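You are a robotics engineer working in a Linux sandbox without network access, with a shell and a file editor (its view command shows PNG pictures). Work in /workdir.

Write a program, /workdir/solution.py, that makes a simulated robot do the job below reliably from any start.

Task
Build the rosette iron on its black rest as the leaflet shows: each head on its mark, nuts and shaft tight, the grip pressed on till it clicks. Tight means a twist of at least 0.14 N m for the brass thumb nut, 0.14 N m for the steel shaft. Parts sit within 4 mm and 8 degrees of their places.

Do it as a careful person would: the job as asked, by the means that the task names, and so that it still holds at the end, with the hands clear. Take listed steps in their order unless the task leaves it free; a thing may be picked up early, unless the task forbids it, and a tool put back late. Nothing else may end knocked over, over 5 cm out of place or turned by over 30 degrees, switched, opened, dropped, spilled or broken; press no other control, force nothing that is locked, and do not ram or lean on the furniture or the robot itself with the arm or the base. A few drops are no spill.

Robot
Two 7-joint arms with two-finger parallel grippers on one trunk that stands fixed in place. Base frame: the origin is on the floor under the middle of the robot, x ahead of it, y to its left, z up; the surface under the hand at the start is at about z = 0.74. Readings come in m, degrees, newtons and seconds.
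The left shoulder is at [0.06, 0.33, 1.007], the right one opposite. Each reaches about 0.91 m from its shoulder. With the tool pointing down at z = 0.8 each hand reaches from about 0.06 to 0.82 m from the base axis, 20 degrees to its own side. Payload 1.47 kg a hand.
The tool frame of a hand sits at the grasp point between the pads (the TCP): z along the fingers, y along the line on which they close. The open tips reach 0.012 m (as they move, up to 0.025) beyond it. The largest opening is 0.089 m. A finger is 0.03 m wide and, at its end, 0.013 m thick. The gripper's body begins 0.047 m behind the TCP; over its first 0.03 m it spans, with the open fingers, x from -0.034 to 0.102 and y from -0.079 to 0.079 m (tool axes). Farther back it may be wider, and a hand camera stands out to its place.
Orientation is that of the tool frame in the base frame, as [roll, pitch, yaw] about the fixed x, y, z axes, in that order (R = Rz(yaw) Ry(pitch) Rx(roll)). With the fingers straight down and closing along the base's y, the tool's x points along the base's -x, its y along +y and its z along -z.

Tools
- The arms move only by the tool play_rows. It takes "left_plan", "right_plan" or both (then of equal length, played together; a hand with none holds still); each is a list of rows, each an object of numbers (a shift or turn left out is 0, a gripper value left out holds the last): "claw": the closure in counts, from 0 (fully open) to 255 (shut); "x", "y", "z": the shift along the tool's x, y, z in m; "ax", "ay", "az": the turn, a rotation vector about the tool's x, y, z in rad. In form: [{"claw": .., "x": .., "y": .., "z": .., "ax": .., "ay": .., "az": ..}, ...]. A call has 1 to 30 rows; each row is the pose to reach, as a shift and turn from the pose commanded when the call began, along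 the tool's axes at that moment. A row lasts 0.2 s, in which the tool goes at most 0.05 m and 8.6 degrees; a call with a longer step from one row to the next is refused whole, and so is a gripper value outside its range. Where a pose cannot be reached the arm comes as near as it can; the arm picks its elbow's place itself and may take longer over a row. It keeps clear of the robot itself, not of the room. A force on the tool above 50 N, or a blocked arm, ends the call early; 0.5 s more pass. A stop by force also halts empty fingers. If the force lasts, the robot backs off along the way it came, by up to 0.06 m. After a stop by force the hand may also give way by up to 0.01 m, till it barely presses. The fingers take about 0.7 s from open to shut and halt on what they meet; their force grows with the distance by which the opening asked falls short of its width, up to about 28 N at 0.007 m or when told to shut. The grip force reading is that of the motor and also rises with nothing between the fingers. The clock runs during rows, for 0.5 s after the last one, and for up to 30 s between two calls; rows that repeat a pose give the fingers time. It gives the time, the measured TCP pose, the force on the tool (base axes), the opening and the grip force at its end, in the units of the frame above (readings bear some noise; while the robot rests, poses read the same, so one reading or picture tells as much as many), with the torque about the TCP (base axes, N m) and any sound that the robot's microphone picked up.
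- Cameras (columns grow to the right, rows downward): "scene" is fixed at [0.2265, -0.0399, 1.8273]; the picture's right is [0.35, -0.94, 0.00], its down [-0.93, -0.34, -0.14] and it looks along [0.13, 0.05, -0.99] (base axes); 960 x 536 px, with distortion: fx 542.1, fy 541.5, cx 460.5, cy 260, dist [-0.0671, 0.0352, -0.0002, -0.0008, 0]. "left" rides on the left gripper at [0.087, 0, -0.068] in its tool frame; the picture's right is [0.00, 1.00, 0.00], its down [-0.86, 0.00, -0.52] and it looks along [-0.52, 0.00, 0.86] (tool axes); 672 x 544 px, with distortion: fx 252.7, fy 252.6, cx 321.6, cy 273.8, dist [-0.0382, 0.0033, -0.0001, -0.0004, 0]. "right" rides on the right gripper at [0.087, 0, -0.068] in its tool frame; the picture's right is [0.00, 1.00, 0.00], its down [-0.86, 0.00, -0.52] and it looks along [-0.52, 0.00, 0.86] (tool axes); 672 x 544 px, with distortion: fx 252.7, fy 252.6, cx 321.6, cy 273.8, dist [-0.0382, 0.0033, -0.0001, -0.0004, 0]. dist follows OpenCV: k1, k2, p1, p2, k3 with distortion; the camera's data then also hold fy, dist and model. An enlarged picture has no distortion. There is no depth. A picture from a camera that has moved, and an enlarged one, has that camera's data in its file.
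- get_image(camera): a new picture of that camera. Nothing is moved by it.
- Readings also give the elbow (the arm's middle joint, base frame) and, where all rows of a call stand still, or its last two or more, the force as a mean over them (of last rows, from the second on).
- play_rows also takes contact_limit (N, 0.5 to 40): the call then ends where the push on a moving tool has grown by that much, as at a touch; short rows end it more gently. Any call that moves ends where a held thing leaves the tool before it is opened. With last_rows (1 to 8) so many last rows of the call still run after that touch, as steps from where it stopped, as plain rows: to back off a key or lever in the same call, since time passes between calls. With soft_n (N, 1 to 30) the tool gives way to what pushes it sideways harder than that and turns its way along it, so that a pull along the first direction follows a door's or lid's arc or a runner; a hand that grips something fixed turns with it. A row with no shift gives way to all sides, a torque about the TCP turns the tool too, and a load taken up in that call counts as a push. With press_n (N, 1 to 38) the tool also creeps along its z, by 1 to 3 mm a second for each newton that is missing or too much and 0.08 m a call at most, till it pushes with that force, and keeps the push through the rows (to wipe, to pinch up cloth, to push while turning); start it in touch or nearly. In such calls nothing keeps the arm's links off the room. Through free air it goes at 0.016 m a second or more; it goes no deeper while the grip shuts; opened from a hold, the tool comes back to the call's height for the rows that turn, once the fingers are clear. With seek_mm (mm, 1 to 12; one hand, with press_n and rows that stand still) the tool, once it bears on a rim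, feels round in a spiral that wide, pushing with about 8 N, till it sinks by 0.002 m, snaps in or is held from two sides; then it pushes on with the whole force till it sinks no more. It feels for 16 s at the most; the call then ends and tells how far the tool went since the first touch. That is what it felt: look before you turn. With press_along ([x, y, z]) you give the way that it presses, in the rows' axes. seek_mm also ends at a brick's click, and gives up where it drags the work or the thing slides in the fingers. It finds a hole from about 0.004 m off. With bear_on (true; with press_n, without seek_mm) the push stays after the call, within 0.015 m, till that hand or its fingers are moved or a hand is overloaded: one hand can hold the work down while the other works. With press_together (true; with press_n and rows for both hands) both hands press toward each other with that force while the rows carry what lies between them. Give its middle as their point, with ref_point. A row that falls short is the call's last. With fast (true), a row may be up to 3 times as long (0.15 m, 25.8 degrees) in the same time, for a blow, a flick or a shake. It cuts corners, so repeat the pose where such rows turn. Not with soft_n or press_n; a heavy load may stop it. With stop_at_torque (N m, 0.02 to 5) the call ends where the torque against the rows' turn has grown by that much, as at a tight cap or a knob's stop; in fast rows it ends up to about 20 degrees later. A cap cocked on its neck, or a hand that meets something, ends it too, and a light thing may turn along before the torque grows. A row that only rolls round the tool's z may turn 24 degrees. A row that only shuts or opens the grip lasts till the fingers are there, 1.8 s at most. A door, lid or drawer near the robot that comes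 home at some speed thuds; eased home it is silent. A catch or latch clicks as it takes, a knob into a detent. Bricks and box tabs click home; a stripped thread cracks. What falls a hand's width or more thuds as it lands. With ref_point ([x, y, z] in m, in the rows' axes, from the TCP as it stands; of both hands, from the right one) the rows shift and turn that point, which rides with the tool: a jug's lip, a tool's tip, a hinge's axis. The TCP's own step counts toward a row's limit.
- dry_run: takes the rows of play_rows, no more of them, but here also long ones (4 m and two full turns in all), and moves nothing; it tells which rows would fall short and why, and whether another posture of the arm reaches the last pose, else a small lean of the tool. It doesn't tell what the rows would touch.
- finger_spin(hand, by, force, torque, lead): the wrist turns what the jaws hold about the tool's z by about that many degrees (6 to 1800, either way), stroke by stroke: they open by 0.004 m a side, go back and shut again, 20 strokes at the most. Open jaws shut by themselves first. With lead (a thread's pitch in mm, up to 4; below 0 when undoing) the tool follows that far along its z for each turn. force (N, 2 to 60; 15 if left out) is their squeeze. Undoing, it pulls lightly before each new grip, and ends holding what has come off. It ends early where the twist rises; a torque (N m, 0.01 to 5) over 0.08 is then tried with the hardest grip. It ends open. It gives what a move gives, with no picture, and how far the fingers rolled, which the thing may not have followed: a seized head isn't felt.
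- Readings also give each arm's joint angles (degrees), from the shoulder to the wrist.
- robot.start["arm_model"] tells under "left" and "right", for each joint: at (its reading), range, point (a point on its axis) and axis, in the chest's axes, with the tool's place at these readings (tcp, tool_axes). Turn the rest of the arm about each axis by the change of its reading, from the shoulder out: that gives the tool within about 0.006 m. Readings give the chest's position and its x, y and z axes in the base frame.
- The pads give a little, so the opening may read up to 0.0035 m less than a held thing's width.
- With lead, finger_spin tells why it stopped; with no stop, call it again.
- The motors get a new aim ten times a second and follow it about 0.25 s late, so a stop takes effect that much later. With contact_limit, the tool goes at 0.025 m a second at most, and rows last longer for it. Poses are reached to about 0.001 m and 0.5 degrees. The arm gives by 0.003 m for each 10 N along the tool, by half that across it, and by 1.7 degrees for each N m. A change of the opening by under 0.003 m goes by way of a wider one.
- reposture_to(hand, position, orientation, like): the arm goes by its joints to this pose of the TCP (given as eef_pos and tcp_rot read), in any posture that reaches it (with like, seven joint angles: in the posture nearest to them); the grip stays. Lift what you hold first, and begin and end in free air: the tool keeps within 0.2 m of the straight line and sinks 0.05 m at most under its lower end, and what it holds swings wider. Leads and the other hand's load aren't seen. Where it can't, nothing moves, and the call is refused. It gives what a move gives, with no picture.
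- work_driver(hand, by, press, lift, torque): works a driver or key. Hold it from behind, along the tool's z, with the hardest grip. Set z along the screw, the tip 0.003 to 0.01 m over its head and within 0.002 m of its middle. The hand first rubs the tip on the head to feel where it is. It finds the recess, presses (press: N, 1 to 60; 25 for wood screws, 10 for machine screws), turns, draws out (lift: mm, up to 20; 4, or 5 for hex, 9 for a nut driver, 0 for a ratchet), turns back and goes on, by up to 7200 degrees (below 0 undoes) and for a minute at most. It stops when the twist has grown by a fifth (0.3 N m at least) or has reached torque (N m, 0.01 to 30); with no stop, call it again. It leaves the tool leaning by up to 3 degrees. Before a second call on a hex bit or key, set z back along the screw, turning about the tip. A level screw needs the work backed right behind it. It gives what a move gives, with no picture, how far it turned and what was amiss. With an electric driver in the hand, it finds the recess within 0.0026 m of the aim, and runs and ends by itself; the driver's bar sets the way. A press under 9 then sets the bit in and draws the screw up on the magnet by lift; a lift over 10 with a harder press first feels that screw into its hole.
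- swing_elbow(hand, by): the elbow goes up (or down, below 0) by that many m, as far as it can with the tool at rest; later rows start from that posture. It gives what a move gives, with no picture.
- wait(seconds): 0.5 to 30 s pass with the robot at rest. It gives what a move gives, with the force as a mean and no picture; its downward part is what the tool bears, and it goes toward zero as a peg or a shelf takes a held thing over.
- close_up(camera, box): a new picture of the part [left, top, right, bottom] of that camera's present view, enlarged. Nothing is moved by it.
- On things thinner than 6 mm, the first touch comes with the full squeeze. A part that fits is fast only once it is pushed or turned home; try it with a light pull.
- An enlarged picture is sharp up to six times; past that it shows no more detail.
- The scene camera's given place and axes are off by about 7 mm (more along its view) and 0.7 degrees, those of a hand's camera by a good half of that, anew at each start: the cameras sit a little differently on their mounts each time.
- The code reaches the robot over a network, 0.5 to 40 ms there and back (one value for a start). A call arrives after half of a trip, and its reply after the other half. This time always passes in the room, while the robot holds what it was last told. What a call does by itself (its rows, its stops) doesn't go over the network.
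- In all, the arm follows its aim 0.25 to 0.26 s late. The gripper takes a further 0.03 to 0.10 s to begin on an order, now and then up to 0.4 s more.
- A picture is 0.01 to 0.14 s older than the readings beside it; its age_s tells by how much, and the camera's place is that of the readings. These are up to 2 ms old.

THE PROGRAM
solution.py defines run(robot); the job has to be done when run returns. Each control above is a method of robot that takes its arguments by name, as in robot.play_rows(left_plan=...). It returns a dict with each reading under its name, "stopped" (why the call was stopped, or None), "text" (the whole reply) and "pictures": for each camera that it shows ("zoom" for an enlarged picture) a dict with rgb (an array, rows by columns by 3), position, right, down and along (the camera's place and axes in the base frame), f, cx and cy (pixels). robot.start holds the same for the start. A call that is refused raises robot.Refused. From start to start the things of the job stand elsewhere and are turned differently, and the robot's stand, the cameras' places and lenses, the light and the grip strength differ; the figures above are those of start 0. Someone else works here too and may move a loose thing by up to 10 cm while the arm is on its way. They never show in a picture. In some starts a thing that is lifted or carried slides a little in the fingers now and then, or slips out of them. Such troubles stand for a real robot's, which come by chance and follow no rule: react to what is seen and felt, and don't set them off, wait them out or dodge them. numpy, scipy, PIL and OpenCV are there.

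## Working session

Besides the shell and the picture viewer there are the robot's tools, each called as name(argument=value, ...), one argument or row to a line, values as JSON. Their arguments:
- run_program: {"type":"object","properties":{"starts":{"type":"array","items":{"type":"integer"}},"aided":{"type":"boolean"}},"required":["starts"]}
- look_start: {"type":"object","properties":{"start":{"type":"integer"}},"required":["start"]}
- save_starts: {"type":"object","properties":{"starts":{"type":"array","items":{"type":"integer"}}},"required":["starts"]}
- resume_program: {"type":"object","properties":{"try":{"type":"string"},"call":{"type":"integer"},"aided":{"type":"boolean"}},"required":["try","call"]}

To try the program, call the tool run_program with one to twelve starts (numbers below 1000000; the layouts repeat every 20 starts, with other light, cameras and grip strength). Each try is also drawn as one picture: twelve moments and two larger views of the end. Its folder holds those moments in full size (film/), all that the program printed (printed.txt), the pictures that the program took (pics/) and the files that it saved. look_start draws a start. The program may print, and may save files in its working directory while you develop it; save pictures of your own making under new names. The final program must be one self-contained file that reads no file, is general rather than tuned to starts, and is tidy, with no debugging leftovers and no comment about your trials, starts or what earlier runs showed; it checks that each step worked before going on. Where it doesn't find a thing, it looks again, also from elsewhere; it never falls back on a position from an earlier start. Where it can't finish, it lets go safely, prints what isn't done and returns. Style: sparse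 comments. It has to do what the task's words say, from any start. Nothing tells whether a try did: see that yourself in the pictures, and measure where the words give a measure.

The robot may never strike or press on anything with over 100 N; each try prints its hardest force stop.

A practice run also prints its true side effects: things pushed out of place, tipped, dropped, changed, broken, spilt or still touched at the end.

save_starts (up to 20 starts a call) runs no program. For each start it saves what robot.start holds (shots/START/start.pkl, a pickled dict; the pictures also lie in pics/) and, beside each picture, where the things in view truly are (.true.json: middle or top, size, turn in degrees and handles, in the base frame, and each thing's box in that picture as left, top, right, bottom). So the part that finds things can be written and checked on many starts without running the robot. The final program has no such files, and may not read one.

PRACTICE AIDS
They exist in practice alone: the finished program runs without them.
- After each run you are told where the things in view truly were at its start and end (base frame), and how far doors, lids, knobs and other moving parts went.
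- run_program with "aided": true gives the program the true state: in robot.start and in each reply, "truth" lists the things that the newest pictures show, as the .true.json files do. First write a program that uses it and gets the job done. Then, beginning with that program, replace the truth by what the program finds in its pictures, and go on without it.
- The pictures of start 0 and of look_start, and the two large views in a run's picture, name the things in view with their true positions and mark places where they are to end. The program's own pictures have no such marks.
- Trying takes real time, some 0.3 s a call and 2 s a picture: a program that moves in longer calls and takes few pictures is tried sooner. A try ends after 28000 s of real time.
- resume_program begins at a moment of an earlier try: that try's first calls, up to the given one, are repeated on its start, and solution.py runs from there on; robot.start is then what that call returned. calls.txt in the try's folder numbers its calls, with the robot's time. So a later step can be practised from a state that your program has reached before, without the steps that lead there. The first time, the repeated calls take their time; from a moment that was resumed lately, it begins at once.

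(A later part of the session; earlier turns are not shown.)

```bash
cd /workdir; ls; wc -l src/*; cat tools/build.sh; cat tools/sub.py
```

```text
cal10.pkl
cal2.pkl
exp
pics
runs
shots
solution.py
src
src_014
src_020
src_027
src_028
start0
tools
v
   237 src/a_shapes.py
   174 src/b_vision.py
   250 src/c_find.py
   272 src/d_arm.py
   191 src/e_bench.py
   238 src/f_cell.py
   409 src/g_hands.py
   328 src/h_job.py
    82 src/z_dev.py
  2181 total
#!/bin/bash
# usage: build.sh [final | extra files]
cd /workdir
if [ "$1" = final ]; then cat src/[a-y]_*.py > solution.py; else cat src/[a-y]_*.py src/z_dev.py "$@" > solution.py; fi
python3 -c "
import runpy; runpy.run_path('/workdir/solution.py')" && wc -l solution.py
def sub(f,a,b,n=1):
    f='/workdir/src/'+f
    s=open(f).read(); assert s.count(a)==n,(f,a,s.count(a)); open(f,'w').write(s.replace(a,b))
def between(f,a,b,new):
    f='/workdir/src/'+f
    s=open(f).read(); i=s.index(a); j=s.index(b,i) if b else len(s); open(f,'w').write(s[:i]+new+s[j:])
```

```bash
cd /workdir; cat src/a_shapes.py src/b_vision.py
```

```text
"""Builds the rosette iron on its rest: heads, cross, thumb nuts, shaft, guard and grip."""
from collections import Counter, namedtuple
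from contextlib import suppress
from functools import cache, cached_property
from itertools import product

import cv2
import numpy as np
from scipy.optimize import least_squares
from scipy.spatial.transform import Rotation

MM = 0.001
DEG = np.pi / 180
UP = np.array([0.0, 0.0, 1.0])
BENCH, POCKETS = 0.740, 0.7489
HEADS = ('flower', 'wheel', 'star', 'heart')


class Trouble(Exception):
    """A step did not work."""


class Lost(Trouble):
    """A part was not found from anywhere."""


class NoRoom(Trouble):
    """No pose of the hand is both in reach and clear of other things."""


def turn(vector):
    return Rotation.from_rotvec(vector).as_matrix()


def turn_of(matrix):
    return Rotation.from_matrix(matrix).as_rotvec()


def unit(v):
    return v / np.maximum(np.linalg.norm(v, axis=-1, keepdims=True), 1e-12)


def wrap(angle, period=360):
    return (angle + period / 2) % period - period / 2


def polar(r, angle):
    return np.stack([r * np.cos(angle), r * np.sin(angle)], -1)


def distances(a, b):
    return np.linalg.norm(np.asarray(a)[:, None, :2] - np.asarray(b)[None, :, :2], axis=2)


class Pose:
    def __init__(self, p, R=None):
        self.p = np.array(p, float)
        self.R = np.eye(3) if R is None else R

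    def __mul__(self, other):
        return Pose(self.p + self.R @ other.p, self.R @ other.R)

    def inverse(self):
        return Pose(-self.R.T @ self.p, self.R.T)

    def out(self, points):
        return np.asarray(points) @ self.R.T + self.p

    def into(self, points):
        return (np.asarray(points) - self.p) @ self.R

    def raised(self, dz):
        return Pose(self.p + dz * UP, self.R)

    def spun(self, degrees):
        return Pose(self.p, self.R @ turn(UP * degrees * DEG))

    @property
    def yaw(self):
        return np.arctan2(self.R[1, 0], self.R[0, 0]) / DEG

    @property
    def tilt(self):
        return np.arccos(np.clip(self.R[2, 2], -1, 1)) / DEG


def angle_between(a, b):
    return np.linalg.norm(turn_of(a.R @ b.R.T)) / DEG


def upright(p, yaw=0.0):
    return Pose(p).spun(yaw)


def pointing_down(p, yaw, lean=0.0):
    """A tool pose; a lean above 0 swings the fingers toward the camera's side."""
    return Pose(p, turn(UP * yaw * DEG) @ np.diag([1.0, -1, -1]) @ turn([0, lean * DEG, 0]))


# ---------------------------------------------------------------- the parts, in mm

def circle(r, centre=(0, 0)):
    return polar(r, np.linspace(0, 2 * np.pi, 73)) + centre


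def head_outline(kind):
    """Centre line of the rim, and the outer ends of the spokes."""
    a = np.linspace(0, 2 * np.pi, 361)
    if kind == 'flower':
        return polar(15.4 + 13.5 * np.abs(np.cos(3 * a)) ** 0.5, a), polar(17, np.arange(30, 360, 60) * DEG)
    if kind == 'wheel':
        return circle(28.95), polar(28, np.arange(0, 360, 45) * DEG)
    if kind == 'star':
        corners = polar(np.resize([28.95, 14.5], 11), np.arange(11) * 36 * DEG)
        return corners, corners[1::2]
    length = 13 * np.cos(a) - 5 * np.cos(2 * a) - 2 * np.cos(3 * a) - np.cos(4 * a)
    return np.c_[1.67 * length - 1.1, 27.85 * np.sin(a) ** 3], np.array([[-6, 21], [-6, -21]])


def resample(line, step):
    line = np.asarray(line, float)
    run = np.r_[0, np.cumsum(np.linalg.norm(np.diff(line, axis=0), axis=1))]
    marks = np.linspace(0, run[-1], max(2, int(round(run[-1] / step)) + 1))
    ends = np.stack([np.interp(marks, run, column) for column in line.T], -1)
    return (ends[1:] + ends[:-1]) / 2, unit(np.diff(ends, axis=0))


class Shape:
    """A turned body (z, r) with sharp edges on level faces."""

    def __init__(self, profile, period=None, reach=None, sides=(0, 0), hollow=(0, 0)):
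        self.profile, self.hollow = np.array(profile, float) * MM, np.array(hollow) * MM
        self.height = self.profile[-1, 0]
        self.reach = self.profile[:, 1].max() if reach is None else reach * MM
        self.period = period
        self.edges = np.zeros((0, 7))
        spots, slopes = resample(self.profile, 2 * MM)
        keep = (slopes[:, 0] > 0.5) & (spots[:, 0] > sides[0] * MM) & (spots[:, 0] < sides[1] * MM)
        self.sides = np.c_[spots[keep], slopes[keep, 1] / slopes[keep, 0]]

    def edge(self, line, z, face=0, offset=0.0, step=1.5):
        """An edge; a bare steel face to the left of the line looks up (1) or down (-1)."""
        spots, along = resample(line, step)
        spots = spots + offset * np.c_[along[:, 1], -along[:, 0]]
        n = len(spots)
        rows = np.c_[spots * MM, np.full(n, z * MM), along, np.zeros(n), np.full(n, face)]
        self.edges = np.vstack([self.edges, rows])
        return self

    @cached_property
    def cloud(self):
        spots = np.vstack([resample(np.vstack([self.profile, [self.height, 0]]), 3 * MM)[0], self.profile])
        rings = [np.c_[circle(r)[::2], np.full(37, z)] for z, r in spots]
        return np.vstack(rings + [self.edges[:, :3]])

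    def attitudes(self, tilts, step):
        """Orientations at these tilts, leaning every way and rolled about the shape's own axis."""
        return [turn(UP * way * DEG) @ turn([0, tilt * DEG, 0]) @ turn(UP * roll * DEG)
                for tilt in tilts for way in range(0, 360 if tilt % 180 else 1, step)
                for roll in range(0, self.period or 1, step)]

    def inside(self, points):
        z, r = points[..., 2], np.hypot(points[..., 0], points[..., 1])
        solid = r < np.interp(z, *self.profile.T, left=0, right=0) - 0.25 * MM
        return solid & ((z > self.hollow[0]) | (r >= self.hollow[1]))

    def contour(self, eye):
        """Visible edge points from eye, the normals of their sight planes, and their faces."""
        sideways = 0 if self.period else 0.7 * np.hypot(eye[0], eye[1])
        edges = self.edges[self.edges[:, 6] * (eye[2] - self.edges[:, 2]) >= -sideways]
        points, faces = edges[:, :3], edges[:, 6]
        normals = unit(np.cross(edges[:, 3:6], eye - points))
        z, r, slope = self.sides.T
        cosine = (r + slope * (eye[2] - z)) / max(np.hypot(eye[0], eye[1]), 1e-6)
        ok = np.abs(cosine) < 0.98
        for sign in (-1, 1):
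            angle = np.arctan2(eye[1], eye[0]) + sign * np.arccos(cosine[ok])
            points = np.vstack([points, np.c_[polar(r[ok], angle), z[ok]]])
            normals = np.vstack([normals, unit(np.c_[polar(1, angle), -slope[ok]])])
            faces = np.r_[faces, np.zeros(ok.sum())]
        steps = np.r_[1, 2, 3:70:3][:, None] * MM
        seen = ~self.inside(points[:, None] + steps * unit(eye - points)[:, None]).any(1)
        if not self.period and abs(unit(eye)[2]) < 0.35:
            cells = np.round(points[seen] @ np.c_[unit(np.cross(eye, UP)), UP] / MM) @ [1, 1000]
            seen = np.nonzero(seen)[0][np.unique(cells, return_index=True)[1]]
        return points[seen], normals[seen], faces[seen]


def head_shape(kind):
    period = {'flower': 60, 'wheel': 45, 'star': 72, 'heart': 360}[kind]
    shape = Shape([(0, 6), (45.9, 6), (46, 3), (64.5, 3), (66, 1.8)], period, 30, (24, 46))
    rim, spokes = head_outline(kind)
    lines = [rim] + [np.array([7 * unit(end), end - unit(end)]) for end in spokes]
    for (z, face), line, way in product(((14, 1), (0, -1)), lines, (1, -1)):
        shape.edge(line[::way], z, face, offset=0.9, step=2)
    return shape.edge(circle(5.9), 46, 1, step=1).edge(circle(1.9), 66, step=0.6)


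def cross_shape():
    shape = Shape([(0, 10), (17.9, 10), (18, 4), (28.5, 4), (30, 3)], 90, 67)
    end = polar(10.3, np.linspace(-90, 90, 7) * DEG) + [56.57, 0]
    for (z, face), angle in product(((4, 1), (0, -1)), (45, 135, 225, 315)):
        R = turn(UP * angle * DEG)[:2, :2]
        shape.edge(np.vstack([[12, -10.3], end, [12, 10.3]]) @ R.T, z, face, step=2.5)
        shape.edge(circle(4.25, [56.57, 0])[::-1] @ R.T, z, face, step=1.2)
    return shape.edge(circle(9.8), 18)


def turned_shapes():
    nut = Shape([(0, 7.3), (0.7, 8), (2.3, 8), (2.4, 9.8), (3.2, 10.6), (11.2, 10.6), (12, 9.8)], sides=(1, 11))
    for r, z in ((3.75, 0), (7.2, 0), (8, 2.3), (10.6, 3.2), (10.6, 11.2), (9.8, 12), (7.2, 12), (3.75, 12)):
        nut.edge(circle(r), z, step=0.5 if r < 8 else 1)
    shaft = Shape([(0, 8.5), (1.9, 8.5), (2, 11.5), (14, 11.5), (14.1, 8.5), (15, 8.5), (15.1, 6.5), (55.5, 6.5),
                   (55.6, 3.8), (99, 3.8), (102, 2.3)], sides=(2.5, 99))
    for r, z, face, step in ((8.5, 0, -1, 1), (11.5, 2, -1, 1), (11.5, 13.8, 1, 1), (6.5, 55.5, 1, 0.8),
                             (2.3, 102, 1, 0.6)):
        shaft.edge(circle(r), z, face, step=step)
    guard = Shape([(0, 28), (8, 28), (10, 26)], sides=(0, 8), hollow=(8.2, 26.6))
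    for r, z, face in ((4.45, 8, -1), (26.4, 0, -1), (28, 0, 0), (28, 8, 0), (26, 10, 0), (4.45, 10, 0)):
        guard.edge(circle(r), z, face, step=0.6 if r < 8 else 2)
    grip = Shape([(0, 10.4), (11.5, 10.4), (11.6, 9.5), (30, 11.7), (45, 13), (64.5, 13.5), (76, 11.5), (84, 5.5)],
                 sides=(1, 84))
    for r, z in ((10.4, 0), (10.2, 11.5), (11.5, 76)):
        grip.edge(circle(r), z, step=1.2)
    return {'nut': nut, 'shaft': shaft, 'guard': guard, 'grip': grip}


def marks_shape():
    shape = Shape([(0, 0), (0.1, 0)], 360, 113)
    for kind, seat in SEATS.items():
        shape.edge(0.85 * head_outline(kind)[0] + seat.p[:2] / MM, 0)
    return shape


SEATS = {kind: Pose([x * MM, y * MM, 0]) for kind, (x, y) in zip(HEADS, ((40, 40), (40, -40), (-40, 40), (-40, -40)))}
MARKS = marks_shape()
SHAPES = {kind: head_shape(kind) for kind in HEADS} | {'cross': cross_shape()} | turned_shapes()


# ---------------------------------------------------------------- pictures

def finger_tip(gap):
    """How far the finger tips reach beyond the TCP at this opening."""
    return np.sqrt(0.05715 ** 2 - (gap / 2 - 0.0076) ** 2) - 0.03195


def inside_hand(points, gap, margin=0.0):
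    """Which points, in the tool's axes, lie in the fingers, their links or the gripper's body."""
    x, y, z = np.abs(points[..., 0]) - margin, np.abs(points[..., 1]), points[..., 2] - margin
    back = finger_tip(gap) - z
    outer = gap / 2 + margin + np.where(back < 0.014, 0.009, 0.016) + 1.2 * np.maximum(back - 0.036, 0)
    finger = (back > 0) & (x < 0.016 + 0.006 * (back > 0.036)) & (y > gap / 2 - margin) & (y < outer)
    return finger | ((z < -0.046) & (x < 0.04) & (y < 0.09))


class View:
    def __init__(self, picture, mount=np.zeros(6), gain=1.0, tool=None, gap=0.089):
        self.picture, self.tool, self.gap = picture, tool, gap
        self.f, self.centre = picture['f'], np.array([picture['cx'], picture['cy']])
        self.size = np.array(picture['rgb'].shape[1::-1])
        self.gain = gain
        self.cache = {}
        self.remount(mount)

    def remount(self, mount):
        self.eye = camera_pose(self.picture) * Pose(mount[:3], turn(mount[3:]))

    @property
    def rgb(self):
        return self.picture['rgb'] * np.float32(self.gain)

    def project(self, points):
        local = self.eye.into(points)
        return local[..., :2] / np.maximum(local[..., 2:], 1e-3) * self.f + self.centre

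    def on_plane(self, pixels, z):
        pixels = np.asarray(pixels, float)
        rays = np.concatenate([(pixels - self.centre) / self.f, np.ones(pixels.shape[:-1] + (1,))], -1) @ self.eye.R.T
        return self.eye.p + rays * ((z - self.eye.p[2]) / np.minimum(rays[..., 2:], -0.05))

    def edge_on(self, pose):
        return abs(unit(pose.into(self.eye.p))[2]) < 0.24

    def sees(self, points):
        pixels = self.project(points)
        seen = ((pixels > 3) & (pixels < self.size - 4)).all(-1)
        if self.tool is not None:
            local, eye = self.tool.into(points), self.tool.into(self.eye.p)
            for x in (0.016, 0.008, 0.0, -0.008, -0.016, 0.021, 0.039):
                share = ((x - eye[0]) / np.minimum(local[..., 0] - eye[0], -1e-6))[..., None]
                seen &= (share[..., 0] > 1) | ~inside_hand(eye + share * (local - eye), self.gap, 0.3 * MM)
        return seen

    def sample(self, image, points):
        pixels = self.project(points).astype(np.float32)
        return cv2.remap(image, pixels[..., 0], pixels[..., 1], cv2.INTER_LINEAR)

    def silhouettes(self, things):
        mask = np.zeros(self.size[::-1], np.uint8)
        for thing in things:
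            pixels = np.clip(self.project(thing.pose.out(thing.shape.cloud[::3])), -3000, 3000)
            cv2.fillConvexPoly(mask, cv2.convexHull(np.int32(pixels)), 1)
        return cv2.dilate(mask, disc(11))

    def edge_field(self):
        if 'edges' not in self.cache:
            self.cache['edges'] = edge_field(self.rgb, max(0.8, self.f / 1000))
        return self.cache['edges']


def camera_pose(picture):
    u, _, v = np.linalg.svd(np.c_[picture['right'], picture['down'], picture['along']])
    return Pose(picture['position'], u @ v)


def greyness(rgb):
    return rgb[..., 2] - 0.55 * np.maximum(rgb[..., 0], rgb[..., 1])


def edge_field(rgb, blur):
    """Per pixel: strength and doubled direction of the colour edge, and the way toward bare steel."""
    rgb = cv2.GaussianBlur(rgb, (0, 0), blur)
    gx, gy = (cv2.Sobel(rgb, cv2.CV_32F, k, 1 - k, scale=blur / 8) for k in (1, 0))
    xx, yy, xy = (cv2.transform(a * b, np.ones((1, 3))) for a, b in ((gx, gx), (gy, gy), (gx, gy)))
    power = xx + yy
    crest = power / (cv2.dilate(power, np.ones((3, 3)), iterations=int(round(blur + 0.3))) + 1e-3)
    scale = crest / (power + 30)
    grey = greyness(rgb)
    return np.dstack([(xx - yy) * scale, 2 * xy * scale] + [cv2.Sobel(grey, cv2.CV_32F, k, 1 - k) for k in (1, 0)])


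def edge_profiles(view, shape, pose, offsets):
    """How edge-like the picture is at each offset across each visible edge point of the shape."""
    points, normals, faces = shape.contour(pose.into(view.eye.p))
    points, normals = pose.out(points), normals @ pose.R.T
    seen = view.sees(points)
    points, normals, grey = points[seen], normals[seen], (faces[seen, None] > 0) & (pose.tilt < 45)
    if not len(points):
        return points, normals, np.zeros((0, len(offsets)))
    field = view.sample(view.edge_field(), points[:, None] + offsets[:, None] * normals[:, None])
    nx, ny = unit(normals @ view.eye.R[:, :2]).T[..., None]
    support = np.maximum(field[..., 0] * (nx * nx - ny * ny) + field[..., 1] * 2 * nx * ny, 0) ** 2
    wrong_way = field[..., 2] * nx + field[..., 3] * ny > 0
    return points, normals, support * (1 - 0.85 * grey * wrong_way)


def match(view, shape, pose):
    """The share of the shape's edges that the picture shows."""
    pixel = np.linalg.norm(pose.p - view.eye.p) / view.f
    support = edge_profiles(view, shape, pose, np.linspace(-1, 1, 5) * max(0.3 * MM, 0.6 * pixel))[2]
    return support.max(1).sum() / max(len(support), 40)


def fit(views, shape, guess, spread, axes=np.eye(3), start=None, blurs=(1.6, 1.0, 0.6, 0.35, 0.22)):
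    """Pulls the shape onto the edges; spread is the doubt about guess, in mm and degrees along axes."""
    frame = np.kron(np.eye(2), axes)
    prior = frame @ np.diag((np.array(spread) * np.repeat([MM, DEG], 3)) ** -2.0) @ frame.T
    pose = start or guess
    for blur in np.array(blurs) * MM:
        offsets = np.linspace(-3.5, 3.5, 29) * blur
        points, normals, support = map(np.vstack, zip(*(edge_profiles(v, shape, pose, offsets) for v in views)))
        slopes = np.c_[normals, np.cross(points - pose.p, normals)]
        drift = np.r_[pose.p - guess.p, turn_of(pose.R @ guess.R.T)]
        step = np.zeros(6)
        for _ in range(8):
            pull = support * np.exp(-0.5 * ((offsets - (slopes @ step)[:, None]) / blur) ** 2)
            total = pull.sum(1)
            weighted = slopes.T * (total / (total + 0.5) / (2 * blur) ** 2)
            target = pull @ offsets / np.maximum(total, 1e-9)
            step = np.linalg.solve(weighted @ slopes + prior, weighted @ target - prior @ drift)
        pose = Pose(pose.p + step[:3], turn(step[3:]) @ pose.R)
    scores = [match(view, shape, pose) for view in views]
    return pose, min(np.average(scores, weights=[view.f for view in views]), 1.5 * min(scores))


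def best_fit(views, shape, starts, spread, axes=np.eye(3), keep=3):
    rough = [fit(views, shape, s, spread, axes, s, (1.2, 0.7, 0.45)) + (s,) for s in starts]
    rough.sort(key=lambda r: -r[1])
    fine = [fit(views, shape, s, spread, axes, pose, (0.5, 0.35, 0.22, 0.22)) for pose, _, s in rough[:keep]]
    return max(fine, key=lambda r: r[1])


def lattice(axes, *reaches, step=MM):
    """Shifts along the columns of axes, each up to its reach in mm."""
    ticks = [np.arange(-round(r * MM / step), round(r * MM / step) + 1) * step for r in reaches]
    return np.stack(np.meshgrid(*ticks), -1).reshape(-1, 3) @ axes.T


def scan(views, shape, poses, shifts, count=3, blur=0.5):
    """The few shifted poses whose edges are best seen."""
    scores = np.zeros((len(poses), len(shifts)))
    for view in views:
        sigma = blur * MM * view.f / np.linalg.norm(poses[0].p - view.eye.p)
        field = cv2.GaussianBlur(view.edge_field()[..., :2], (0, 0), sigma)
        lens = np.array([[view.f, 0, view.centre[0]], [0, view.f, view.centre[1]], [0, 0, 1]]) @ view.eye.R.T
        moves = np.float32(lens @ shifts.T)[:, :, None]
        for row, pose in zip(scores, poses):
            points, normals, _ = shape.contour(pose.into(view.eye.p))
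            points, normals = pose.out(points), normals @ pose.R.T
            seen = view.sees(points)
            if seen.any():
                nx, ny = unit(normals[seen] @ view.eye.R[:, :2]).T
                u, v, w = moves + np.float32(lens @ (points[seen] - view.eye.p).T)[:, None]
                found = cv2.remap(field, u / w, v / w, cv2.INTER_NEAREST).reshape(len(shifts), -1)
                row += found @ np.float32(np.c_[nx * nx - ny * ny, 2 * nx * ny]).ravel() / max(seen.sum(), 40)
    picked = []
    for _ in range(count):
        i, j = np.unravel_index(scores.argmax(), scores.shape)
        picked.append(Pose(poses[i].p + shifts[j], poses[i].R))
        scores[i, np.linalg.norm(shifts - shifts[j], axis=1) < 4.4 * blur * MM] = -9
    return picked
```

```bash
cd /workdir; cat src/c_find.py src/d_arm.py
```

```text
# ---------------------------------------------------------------- finding things

class Grid:
    """A level raster over the bench; rows run along y, columns along x."""

    def __init__(self, low, high, step):
        self.low, self.step = np.array(low[:2], float), step
        self.shape = tuple(np.maximum(np.ceil((np.array(high[:2]) - self.low) / step), 1).astype(int)[::-1])

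    def points(self, z):
        rows, columns = np.indices(self.shape)
        return np.dstack([self.place(np.dstack([columns, rows])), np.full(self.shape, z)])

    def place(self, cells):
        return self.low + np.asarray(cells) * self.step

    def cell(self, places):
        return (np.asarray(places)[..., :2] - self.low) / self.step

    def read(self, image, places):
        cells = np.clip(np.round(self.cell(places)).astype(int), 0, np.array(self.shape[::-1]) - 1)
        return image[cells[..., 1], cells[..., 0]]

    def draw(self, view, z):
        """The view as seen from straight above at height z, and where it is valid."""
        points = self.points(z)
        seen = cv2.resize(view.sees(points[1::3, 1::3]).astype(np.uint8), self.shape[::-1])
        return view.sample(view.rgb, points), cv2.erode(seen, np.ones((5, 5))) > 0


def footprint(view, low, high, step):
    corners = view.on_plane(np.array([[0, 0], [0, 1], [1, 0], [1, 1]]) * view.size, BENCH)[:, :2]
    low, high = np.maximum(corners.min(0), low), np.minimum(corners.max(0), high)
    return Grid(low, np.maximum(high, low + 0.15), step)


def disc(size):
    return cv2.getStructuringElement(cv2.MORPH_ELLIPSE, (int(size) | 1,) * 2)


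def tidy(mask, opening, closing):
    mask = cv2.morphologyEx(mask.astype(np.uint8), cv2.MORPH_OPEN, disc(opening))
    return cv2.morphologyEx(mask, cv2.MORPH_CLOSE, disc(closing))


def blobs(mask, grid):
    """(centre, area in mm², outline) of each patch."""
    found = []
    for line in cv2.findContours(mask, cv2.RETR_EXTERNAL, cv2.CHAIN_APPROX_NONE)[0]:
        m = cv2.moments(line)
        if m['m00'] > 4:
            centre = grid.place([m['m10'] / m['m00'], m['m01'] / m['m00']])
            found.append((centre, m['m00'] * (grid.step / MM) ** 2, grid.place(line[:, 0])))
    return found


def wood_balance(rgb):
    """Channel gains that give the bench its usual tone."""
    r, g, b = rgb[::3, ::3].reshape(-1, 3).T + 1.0
    wood = (r > 60) & (r < 250) & (g < 0.96 * r) & (g > 0.68 * r) & (b < 0.83 * g) & (b > 0.48 * g)
    if wood.mean() < 0.03:
        return np.ones(3)
    return np.array([1, 0.82 / np.median(g[wood] / r[wood]), 0.56 / np.median(b[wood] / r[wood])])


def colours(rgb):
    hue, sat, val = cv2.split(cv2.cvtColor(cv2.GaussianBlur(rgb, (0, 0), 0.7), cv2.COLOR_RGB2HSV))
    wood = (hue > 30) & (hue < 41) & (sat > 0.22) & (sat < 0.68) & (val > 45)
    usual = (np.median(hue[wood]), np.median(val[wood])) if wood.mean() > 0.05 else (35.5, 190)
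    hue = wrap(hue + 35.5 - usual[0])
    gleam = (sat > 0.3) & (val > 190) & (hue > np.where(val > 1.35 * usual[1], 38.3, 40.5))
    glare = (sat > 0.17) & (val > 170) & (hue < 17 + val / 17.5)
    return {
        'wood': wood,
        'green': (hue > 105) & (hue < 175) & (sat > 0.12) & (val > 25),
        'blue': (hue < -120) & (hue > -165) & (sat > 0.3) & (val > 35),
        'white': (sat < np.where((hue > 105) & (hue < 175), 0.1, 0.21)) & (val > 75),
        'red': (np.abs(hue - 5) < 14) & (sat > 0.5) & (val > 60),
        'brass': (hue < 62) & (((hue > 40.5) & (sat > 0.72) & (val > 55)) | gleam),
        'orange': (hue > 8) & (((hue < 21 + 18 * sat) & (sat > 0.5) & (val > 45)) | glare),
    }


def find_rest(view):
    """The rest's pose, from four red marks on the corners of a square, or None."""
    z = POCKETS
    grid = footprint(view, [0.1, -0.6], [0.9, 0.6], 1.5 * MM)
    rgb, seen = grid.draw(view, z)
    marks = np.array([c for c, area, _ in blobs(tidy(colours(rgb)['red'] & seen, 1, 5), grid) if 450 < area < 2400])
    for a in marks:
        for b in marks:
            middle, half = (a + b) / 2, (a - b) / 2
            others = middle + np.outer([1, -1], [-half[1], half[0]])
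            if abs(np.hypot(*half) - 56.6 * MM) < 4 * MM and distances(marks, others).min(0).max() < 7 * MM:
                yaw = np.arctan2(half[1], half[0]) / DEG + 45
                starts = [upright([*middle, z], yaw + quarter) for quarter in (0, 90, 180, 270)]
                pose, score = best_fit([view], MARKS, starts, (5, 5, 8, 1, 1, 2), keep=1)
                return upright([*view.on_plane(view.project(pose.p), z)], pose.yaw) if score > 0.45 else None
    return None


def calibrate(views):
    """The camera's true seat on the hand and the rest's pose, from views of the marks at several turns."""
    corners = np.array([seat.p for seat in SEATS.values()])
    sightings = []
    for view in views:
        rest = find_rest(view)
        if rest is not None:
            pose = fit([view], MARKS, rest, (9, 9, 9, 2, 2, 3))[0]
            sightings.append((view, view.project(pose.out(corners)), rest))
    if len(sightings) < 4:
        raise Trouble('the marks were not seen well enough to set the camera')

    def errors(x):
        found, places = [], upright(x[6:9], x[9]).out(corners)
        for view, pixels, _ in sightings:
            view.remount(x[:6])
            found.append((view.on_plane(pixels, x[8]) - places)[:, :2].ravel() / (0.1 * MM))
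        return np.concatenate(found + [x[:3] / (8 * MM), x[3:6] / DEG, [(x[8] - POCKETS) / (0.1 * MM)]])

    rest = sightings[0][2]
    x = least_squares(errors, np.r_[np.zeros(6), rest.p, rest.yaw], x_scale=[MM] * 9 + [1]).x
    x = least_squares(errors, x, x_scale=[MM] * 9 + [1], loss='soft_l1', f_scale=2).x
    return x[:6], upright(x[6:9], x[9]), np.sqrt(np.mean(errors(x)[:-7] ** 2)) * 0.1 * MM


class Search:
    """Looks for loose parts in one view."""

    # colour, (height, radius) of the discs that show it, least share
    DISCS = {'nut': ('brass', [(8, 10)], 0.22), 'guard': ('orange', [(9, 26)], 0.6),
             'grip': ('orange', [(20, 9), (42, 12), (66, 13), (78, 9)], 0.45),
             'shaft': ('glint', [(17, 12), (59, 7), (105, 4)], 0.07)}

    def __init__(self, view, bench):
        self.view, self.grid = view, footprint(view, bench.low, bench.high, 2 * MM)
        self.tones = {name: mask.astype(np.float32) for name, mask in colours(view.rgb).items()}
        width = max(5, 9 * MM * view.f / (view.eye.p[2] - BENCH))
        glint = cv2.morphologyEx(greyness(view.rgb), cv2.MORPH_TOPHAT, np.ones((int(width),) * 2))
        self.tones['glint'] = np.clip(glint / 25 - 0.4, 0, 1)
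        marks = view.silhouettes([Thing(kind, bench.rest * seat) for kind, seat in SEATS.items()])
        self.tones['orange'] *= 1 - self.tones['red'] * marks
        self.seen = view.sees(self.grid.points(BENCH + 4 * MM))
        self.on_rest = bench.on_rest(self.grid.points(0))
        self.ground = self.tone('wood', 0) + self.tone('green', 0) > 0.5
        self.paper = np.zeros(self.grid.shape, np.uint8)
        behind = self.grid.points(0)[..., 0] > bench.rest.p[0] + 0.09
        white = tidy(tidy((self.tone('white', 0) > 0.5) & behind, 1, 3), 19, 31)
        for line in cv2.findContours(white, cv2.RETR_EXTERNAL, cv2.CHAIN_APPROX_SIMPLE)[0]:
            if cv2.contourArea(line) * self.grid.step ** 2 > 0.06 ** 2:
                cv2.fillConvexPoly(self.paper, cv2.convexHull(line), 1)
        self.open = self.seen & (cv2.dilate(self.paper, disc(7)) == 0)
        self.spectra = {}

    def tone(self, name, z):
        return self.view.sample(self.tones[name], self.grid.points(BENCH + 4 * MM + z))

    def hide(self, tone, things):
        solid = [thing for thing in things if tone == 'glint' or not thing.shape.period]
        self.tones[tone] *= 1 - self.view.silhouettes(solid)

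    def peaks(self, score, least, radius, count, apart=12 * MM):
        rows, columns = np.nonzero((score >= cv2.dilate(score, disc(9))) & (score > least) & self.open)
        found = []
        for k in np.argsort(-score[rows, columns]):
            place = self.grid.place([columns[k], rows[k]])
            ring = circle(radius + 10 * MM, place)
            seen = self.grid.read(self.seen, ring)
            if seen.mean() > 0.4 and self.grid.read(self.ground, ring)[seen].mean() > 0.25:
                if all(np.hypot(*(place - other)) > apart for other, _ in found):
                    found.append((place, (rows[k], columns[k])))
            if len(found) == count:
                break
        return found

    def spectrum(self, z):
        if z not in self.spectra:
            fine = Grid(self.grid.low, self.grid.place(self.grid.shape[::-1]), MM)
            rgb, seen = fine.draw(self.view, BENCH + 5 * MM + z)
            field = cv2.GaussianBlur(edge_field(rgb, 0.7)[..., :2] * seen[..., None], (0, 0), 1.1)[::2, ::2]
            size = [cv2.getOptimalDFTSize(n + 34) for n in self.grid.shape]
            self.spectra[z] = cv2.dft(np.pad(field, [(0, a - b) for a, b in zip(size + [2], field.shape)]))
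        return self.spectra[z]

    def by_outline(self, kind, count):
        shape = SHAPES[kind]
        edges = shape.edges[shape.edges[:, 2] == shape.edges[0, 2]]
        spectrum = self.spectrum(edges[0, 2])
        yaws = np.arange(0, shape.period, 3 if kind == 'cross' else 6)
        maps = []
        for yaw in yaws:
            spots = upright([0, 0, 0], yaw).out(edges[:, :3])[:, :2] / self.grid.step
            doubled = -polar(1, 2 * (np.arctan2(edges[:, 4], edges[:, 3]) + yaw * DEG)) / len(edges)
            pattern = np.zeros_like(spectrum)
            for corner in np.ndindex(2, 2):
                cells = np.floor(spots).astype(int) + corner
                np.add.at(pattern, (cells[:, 1], cells[:, 0]), doubled * (1 - np.abs(spots - cells)).prod(1)[:, None])
            likeness = cv2.idft(cv2.mulSpectrums(spectrum, cv2.dft(pattern), 0, conjB=True), flags=cv2.DFT_SCALE)
            maps.append(likeness[:self.grid.shape[0], :self.grid.shape[1], 0])
        which = np.argmax(maps, 0)
        return [upright([*place, BENCH + 5 * MM], yaws[which[cell]])
                for place, cell in self.peaks(np.max(maps, 0), 0.12, shape.reach, count)]

    def by_colour(self, kind, count):
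        tone, discs, least = self.DISCS[kind]
        shares = []
        for z, r in discs:
            layer = self.tone(tone, z * MM)
            shares.append(cv2.filter2D(layer, -1, disc(r) / disc(r).sum()))
        share = np.maximum(np.prod(shares, 0), 0) ** (1 / len(discs))
        return [upright([*place, BENCH + 4 * MM]) for place, _ in self.peaks(share, least, SHAPES[kind].reach, count)]

    def tangles(self, known, count):
        """Places with edges in all directions that no known thing accounts for."""
        field = self.view.edge_field()[..., :2] * (1 - self.view.silhouettes(known))[..., None]
        field = field * (np.linalg.norm(field, axis=2, keepdims=True) > 0.3)
        sigma = 8 * MM * self.view.f / (self.view.eye.p[2] - BENCH)
        smooth = cv2.GaussianBlur(np.dstack([field, np.linalg.norm(field, axis=2)]), (0, 0), sigma)
        self.tones['tangle'] = smooth[..., 2] - np.linalg.norm(smooth[..., :2], axis=2)
        return [place for place, _ in self.peaks(self.tone('tangle', 12 * MM), 0.03, 0.04, count, 0.035)]

    def patches(self, tone, known, count):
        """Places of this colour that no known thing accounts for."""
        self.hide(tone, known)
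        share = cv2.GaussianBlur(self.tone(tone, 10 * MM), (0, 0), 7)
        return [place for place, _ in self.peaks(share, 0.03 if tone == 'glint' else 0.25, 0.04, count, 0.035)]

    def share(self, tone, thing):
        """How much of the thing's middle part shows this colour."""
        axis = np.linspace(0.3, 0.8, 4)[:, None, None] * thing.shape.height * UP
        spots = thing.pose.out(axis) + lattice(np.eye(3), 3, 3, 0, step=MM) * thing.shape.profile[:, 1].max() / (5 * MM)
        return self.view.sample(self.tones[tone], spots).mean()

    def belief(self, thing):
        """Above 1 where such a part is taken to lie."""
        belief = match(self.view, thing.shape, thing.pose) / PARTS[thing.kind].least
        if thing.kind == 'nut':
            brass = self.share('brass', thing)
            belief = min(max(belief, brass / 0.27), brass / 0.1, belief / 0.45, 2.0)
            belief *= self.share('orange', thing) < 0.35
        if thing.kind in ('grip', 'guard'):
            belief = min(belief, self.share('orange', thing) / 0.3)
        if thing.kind == 'shaft' and thing.pose.tilt > 30:
            belief = min(belief, self.share('glint', thing) / 0.06)
        return belief * (self.share('blue', thing) < 0.3)

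    def guesses(self, kind, count):
        return self.by_colour(kind, count) if kind in self.DISCS else self.by_outline(kind, count)


# ---------------------------------------------------------------- the arms

GIVE = 0.3 * MM  # along the tool, for each newton

# a point on a screw in the base frame and in the tool's, the screw's axis in the tool's, the opening between strokes,
# and the wrist's range
Stance = namedtuple('Stance', 'centre pivot axis opening low high')


def split_turn(R):
    """A tool's orientation as its yaw and its lean away from straight down (a level rotation vector)."""
    axis = np.cross(-UP, R[:, 2])
    lean = unit(axis) * np.arctan2(np.linalg.norm(axis), -R[2, 2])
    return Pose([0, 0, 0], turn(-lean) @ R).yaw, lean


def join_turn(yaw, lean):
    return turn(lean) @ pointing_down(UP, yaw).R


def as_row(step):
    return dict(zip(('x', 'y', 'z', 'ax', 'ay', 'az'), step.tolist()))


def claw_for(gap):
    return int(np.clip(round((1 - gap / 0.0888) * 255), 0, 255))


class Arm:
    def __init__(self, robot, hand):
        self.robot, self.hand, self.side = robot, hand, 1 if hand == 'left' else -1
        self.reply = robot.start
        self.model = robot.start['arm_model'][hand]
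        self.chest = Pose(robot.start['chest position'], np.array(robot.start['chest axes']).T)
        self.shoulder = self.chest.out(self.model['point'][0])
        self.lens = robot.start['pictures'][hand]
        self.camera = self.pose.inverse() * camera_pose(self.lens)
        self.mount, self.gain = np.zeros(6), wood_balance(self.lens['rgb'])
        self.aim, self.samples = self.pose, 1
        self.wall, self.jaws = np.inf, np.zeros(3)
        self.load = self.rest = self.home = None
        self.source, self.clicked, self.balked = None, False, False

    def reading(self, name):
        return self.reply[f'{self.hand}_{name}']

    @property
    def pose(self):
        rotation = Rotation.from_euler('xyz', self.reading('tcp_rot'), degrees=True)
        return Pose(self.reading('eef_pos'), rotation.as_matrix())

    @property
    def parked(self):
        return np.linalg.norm(self.aim.p - self.home.p) < 0.01

    @property
    def gap(self):
        return self.reading('finger_gap')

    def bearing(self, p):
        return np.arctan2(p[1] - self.shoulder[1], p[0] - self.shoulder[0]) / DEG

    def twist(self, pose):
        """How far the wrist is wound from its middle at this pose."""
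        return wrap(split_turn(pose.R)[0] - self.bearing(pose.p))

    def forward(self, angles):
        """The tool's pose, and each joint's axis and place."""
        pose, axes, points = self.chest, [], []
        turns = turn(unit(np.array(self.model['axis'])) * (np.subtract(angles, self.model['at']) * DEG)[:, None])
        for axis, point, R in zip(self.model['axis'], self.model['point'], turns):
            axes.append(pose.R @ axis)
            points.append(pose.out(point))
            pose = pose * Pose(point - R @ point, R)
        return pose * Pose(self.model['tcp'], np.array(self.model['tool_axes']).T), np.array(axes), np.array(points)

    def solve(self, angles, goal, free=1):
        """The nearest joint angles that reach goal, or None."""
        for _ in range(25):
            pose, axes, points = self.forward(angles)
            error = np.r_[goal.p - pose.p, turn_of(goal.R @ pose.R.T)]
            if np.linalg.norm(error) < 2 * MM:
                return angles
            slopes = np.c_[np.cross(axes, pose.p - points), axes].T * free
            step = slopes.T @ np.linalg.solve(slopes @ slopes.T + 1e-4 * np.eye(6), error) / DEG
            angles = angles + step / max(1, np.abs(step).max() / 20)
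        return None

    def strain(self, angles, margin):
        """Above 0 where a joint is near its end, the elbow or wrist nearly straight, or the elbow near the wall."""
        if angles is None:
            return np.inf
        low, high = np.array(self.model['range'], float).T
        low[3:6], high[4] = (22, -115, 6), 115
        _, axes, points = self.forward(angles)
        elbow = points[3, 1] + 0.1 * abs(axes[3, 1]) + 0.045
        return max((low - angles).max(), (angles - high).max(), (elbow - self.wall) / (3 * MM)) + margin

    def posture(self, goal):
        """Easy joint angles that reach goal, or None."""
        for swing in (0, 25, -25, 50, -50):
            angles = np.array([-self.side * self.bearing(goal.p), 15, swing, 100, 0, 65, self.side * self.twist(goal)])
            angles = self.solve(angles, goal, [1, 1, 0, 1, 1, 1, 1])
            if self.strain(angles, 5) < 0:
                return angles
        return None

    def follows(self, poses):
        """Whether the arm gets along these poses from its present posture."""
        angles = np.array(self.reading('joint angles'))
        if abs(angles[2]) > 58 and len(poses) > 6:
            return False
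        allowed = max(self.strain(angles, 2) + 0.5, 0)
        for pose in poses:
            angles = self.solve(angles, pose)
            if self.strain(angles, 2) > allowed:
                return False
        return self.strain(angles, 3) < 0 and abs(angles[2]) < 75

    def spare_reach(self, tool):
        """How much farther the arm could stretch at this pose."""
        along = tool.R[:, 2]
        outward = unit(np.cross(np.cross(tool.p - self.shoulder, UP), along))
        return 0.642 - np.linalg.norm(tool.p - 0.247 * along - 0.076 * outward - self.shoulder)

    def call(self, name, **arguments):
        try:
            self.reply = getattr(self.robot, name)(**arguments)
        except self.robot.Refused as refusal:
            raise self.balk(f'was refused a move: {refusal}') from refusal
        stopped = self.reply['stopped']
        self.clicked |= 'snap' in self.reply['text']
        if self.load and (self.gap < 3 * MM or 'left the tool' in (stopped or '')):
            self.take_aim_from_readings()
            raise Trouble(f'the {self.load.kind} slipped')
        return stopped

    def play(self, rows, **options):
        return self.call('play_rows', **{f'{self.hand}_plan': rows}, **options)

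    def take_aim_from_readings(self):
        self.aim, self.samples = self.pose, 1

    def balk(self, why):
        self.take_aim_from_readings()
        self.balked = True
        return Trouble(f'the {self.hand} arm {why}')

    def refine_aim(self):
        self.samples = min(self.samples + 1, 6)
        off = self.aim.inverse() * self.pose
        self.aim = self.aim * Pose(off.p / self.samples, turn(turn_of(off.R) / self.samples))

    def row(self, pose):
        step = self.aim.inverse() * pose
        return as_row(np.r_[step.p, turn_of(step.R)])

    def path(self, goals, step=0.04):
        """Poses from the present aim by way of the goals, turning the way that the wrist can."""
        poses = []
        for a, b in zip([self.aim, *goals], goals):
            (_, lean_a), (_, lean_b) = split_turn(a.R), split_turn(b.R)
            yaw_a, yaw_b = (self.bearing(pose.p) + self.twist(pose) for pose in (a, b))

            def at(s):
                R = join_turn(yaw_a + s * (yaw_b - yaw_a), lean_a + s * (lean_b - lean_a))
                return Pose(a.p + s * (b.p - a.p), R)

            swing = 100 * max(angle_between(at(s + 0.01), at(s)) for s in np.linspace(0, 1, 5))
            count = int(np.ceil(max(np.linalg.norm(b.p - a.p) / step, swing / 8.2, 1e-6)))
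            poses += [at(s) for s in np.arange(1, count + 1) / count]
        return poses

    @property
    def lag(self):
        return np.linalg.norm(self.pose.p - self.aim.p)

    def move(self, *goals, step=0.04, gap=None, settle=2):
        """Through free air, by way of the goals."""
        poses = self.path(goals, step) + [goals[-1]] * settle
        for part in np.array_split(poses, -(-len(poses) // 21)):
            rows = [self.row(pose) for pose in part]
            if gap is not None:
                rows[0]['claw'] = claw_for(gap)
            stopped = self.play(rows)
            self.aim = part[-1]
            if stopped or self.lag > 0.025:
                raise self.balk(f'did not get through: {stopped or "it fell short"}')
        if self.lag > (2 if settle else 6) * MM:
            self.play([self.row(self.aim)] * 3)
        if settle and self.lag > 2.5 * MM:
            self.take_aim_from_readings()
            self.move(goals[-1], goals[-1], goals[-1], step=step, settle=0)
        if self.lag > 6 * MM:
            raise self.balk('fell short')
        if settle:
            self.refine_aim()

    def reposture(self, goal):
        angles = self.posture(goal)
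        if angles is None:
            raise self.balk(f'cannot reach {goal.p.round(2)}')
        stopped = self.call('reposture_to', hand=self.hand, position=goal.p.tolist(), like=angles.tolist(),
                            orientation=Rotation.from_matrix(goal.R).as_euler('xyz', degrees=True).tolist())
        self.aim, self.samples = goal, 6
        if stopped:
            raise self.balk(f'was stopped: {stopped}')

    def touch(self, goal, limit, step):
        """Straight toward goal till something is felt; tells whether it was."""
        start, poses = self.aim, self.path([goal], step)
        for part in np.array_split(poses, -(-len(poses) // 30)):
            stopped = self.play([self.row(pose) for pose in part], contact_limit=limit)
            self.aim = part[-1]
            if stopped:
                way = unit(goal.p - start.p)
                self.aim = Pose(start.p + way * ((self.pose.p - start.p) @ way), self.aim.R)
                if self.lag > 2 * MM:
                    self.take_aim_from_readings()
                return True
        return False

    def roll(self, stance, gap, degrees, step, push=0.0, sink=0.0, **options):
        """Centres, sets the fingers, bears down by push and turns clockwise, sinking on the way."""
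        count = int(np.ceil(abs(degrees) / step))
        shift = self.aim.into(stance.centre) - stance.pivot
        steps = [np.r_[shift, 0, 0, 0]] * 2
        steps += [np.r_[shift + stance.axis * (push + sink * share), stance.axis * degrees * DEG * share]
                  for share in np.arange(push == 0, count + 1) / count]
        rows = [as_row(step) for step in steps]
        rows[1]['claw'] = claw_for(gap)
        stopped = self.play(rows, ref_point=stance.pivot.tolist(), **options)
        self.aim = self.aim * Pose(stance.pivot + steps[-1][:3], turn(steps[-1][3:])) * Pose(-stance.pivot)
        if stopped:
            self.take_aim_from_readings()
        return stopped

    def drive(self, stance, degrees, step, push=0.0, pitch=0.0, limit=None):
        """One stroke on a screwed part, from open to open; tells whether the twist reached limit."""
        twist = self.twist(self.aim)
        start = np.clip(twist, stance.low + max(degrees, 0), stance.high + min(degrees, 0))
        back_step = 24 if stance.axis[2] == 1 else 8
        if abs(start - twist) > 1 and self.roll(stance, stance.opening, twist - start, back_step):
            raise Trouble('the open hand was stopped at the screw')
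        self.refine_aim()
        options = {'stop_at_torque': limit} if limit else {}
        stopped = self.roll(stance, 0, degrees, step, GIVE * push, pitch * degrees / 360, **options)
        relief = stance.axis * (0 if stopped else -GIVE * push)
        self.play([as_row(relief), as_row(relief) | {'claw': claw_for(stance.opening)}])
        self.aim = self.aim * Pose(relief)
        if stopped and 'torque' not in stopped:
            raise Trouble(f'the turning hand was stopped: {stopped}')
        return bool(stopped)

    def grip(self, gap=0.0):
        self.play([{'claw': claw_for(gap)}])

    def look(self, points):
        """An enlarged picture that takes in these points."""
        local = (self.pose * self.camera).into(points)
        ray = local[:, :2] / np.maximum(local[:, 2:], 0.02)
        square = np.minimum((ray ** 2).sum(1, keepdims=True), 3)
        ray = ray * (1 + self.lens['dist'][0] * square + self.lens['dist'][1] * square ** 2)
        size = np.array(self.lens['rgb'].shape[1::-1])
        pixels = np.clip(ray * self.lens['f'] + [self.lens['cx'], self.lens['cy']], 0, size)
        half = size / 2 * np.clip(((np.ptp(pixels, axis=0) + 16) / size).max(), 1 / 6, 1)
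        middle = np.clip((pixels.min(0) + pixels.max(0)) / 2, half, size - half)
        box = np.round(np.r_[middle - half, middle + half]).astype(int).tolist()
        picture = self.robot.close_up(camera=self.hand, box=box)['pictures']['zoom']
        return View(picture, self.mount, self.gain, camera_pose(picture) * self.camera.inverse(), self.gap)
```

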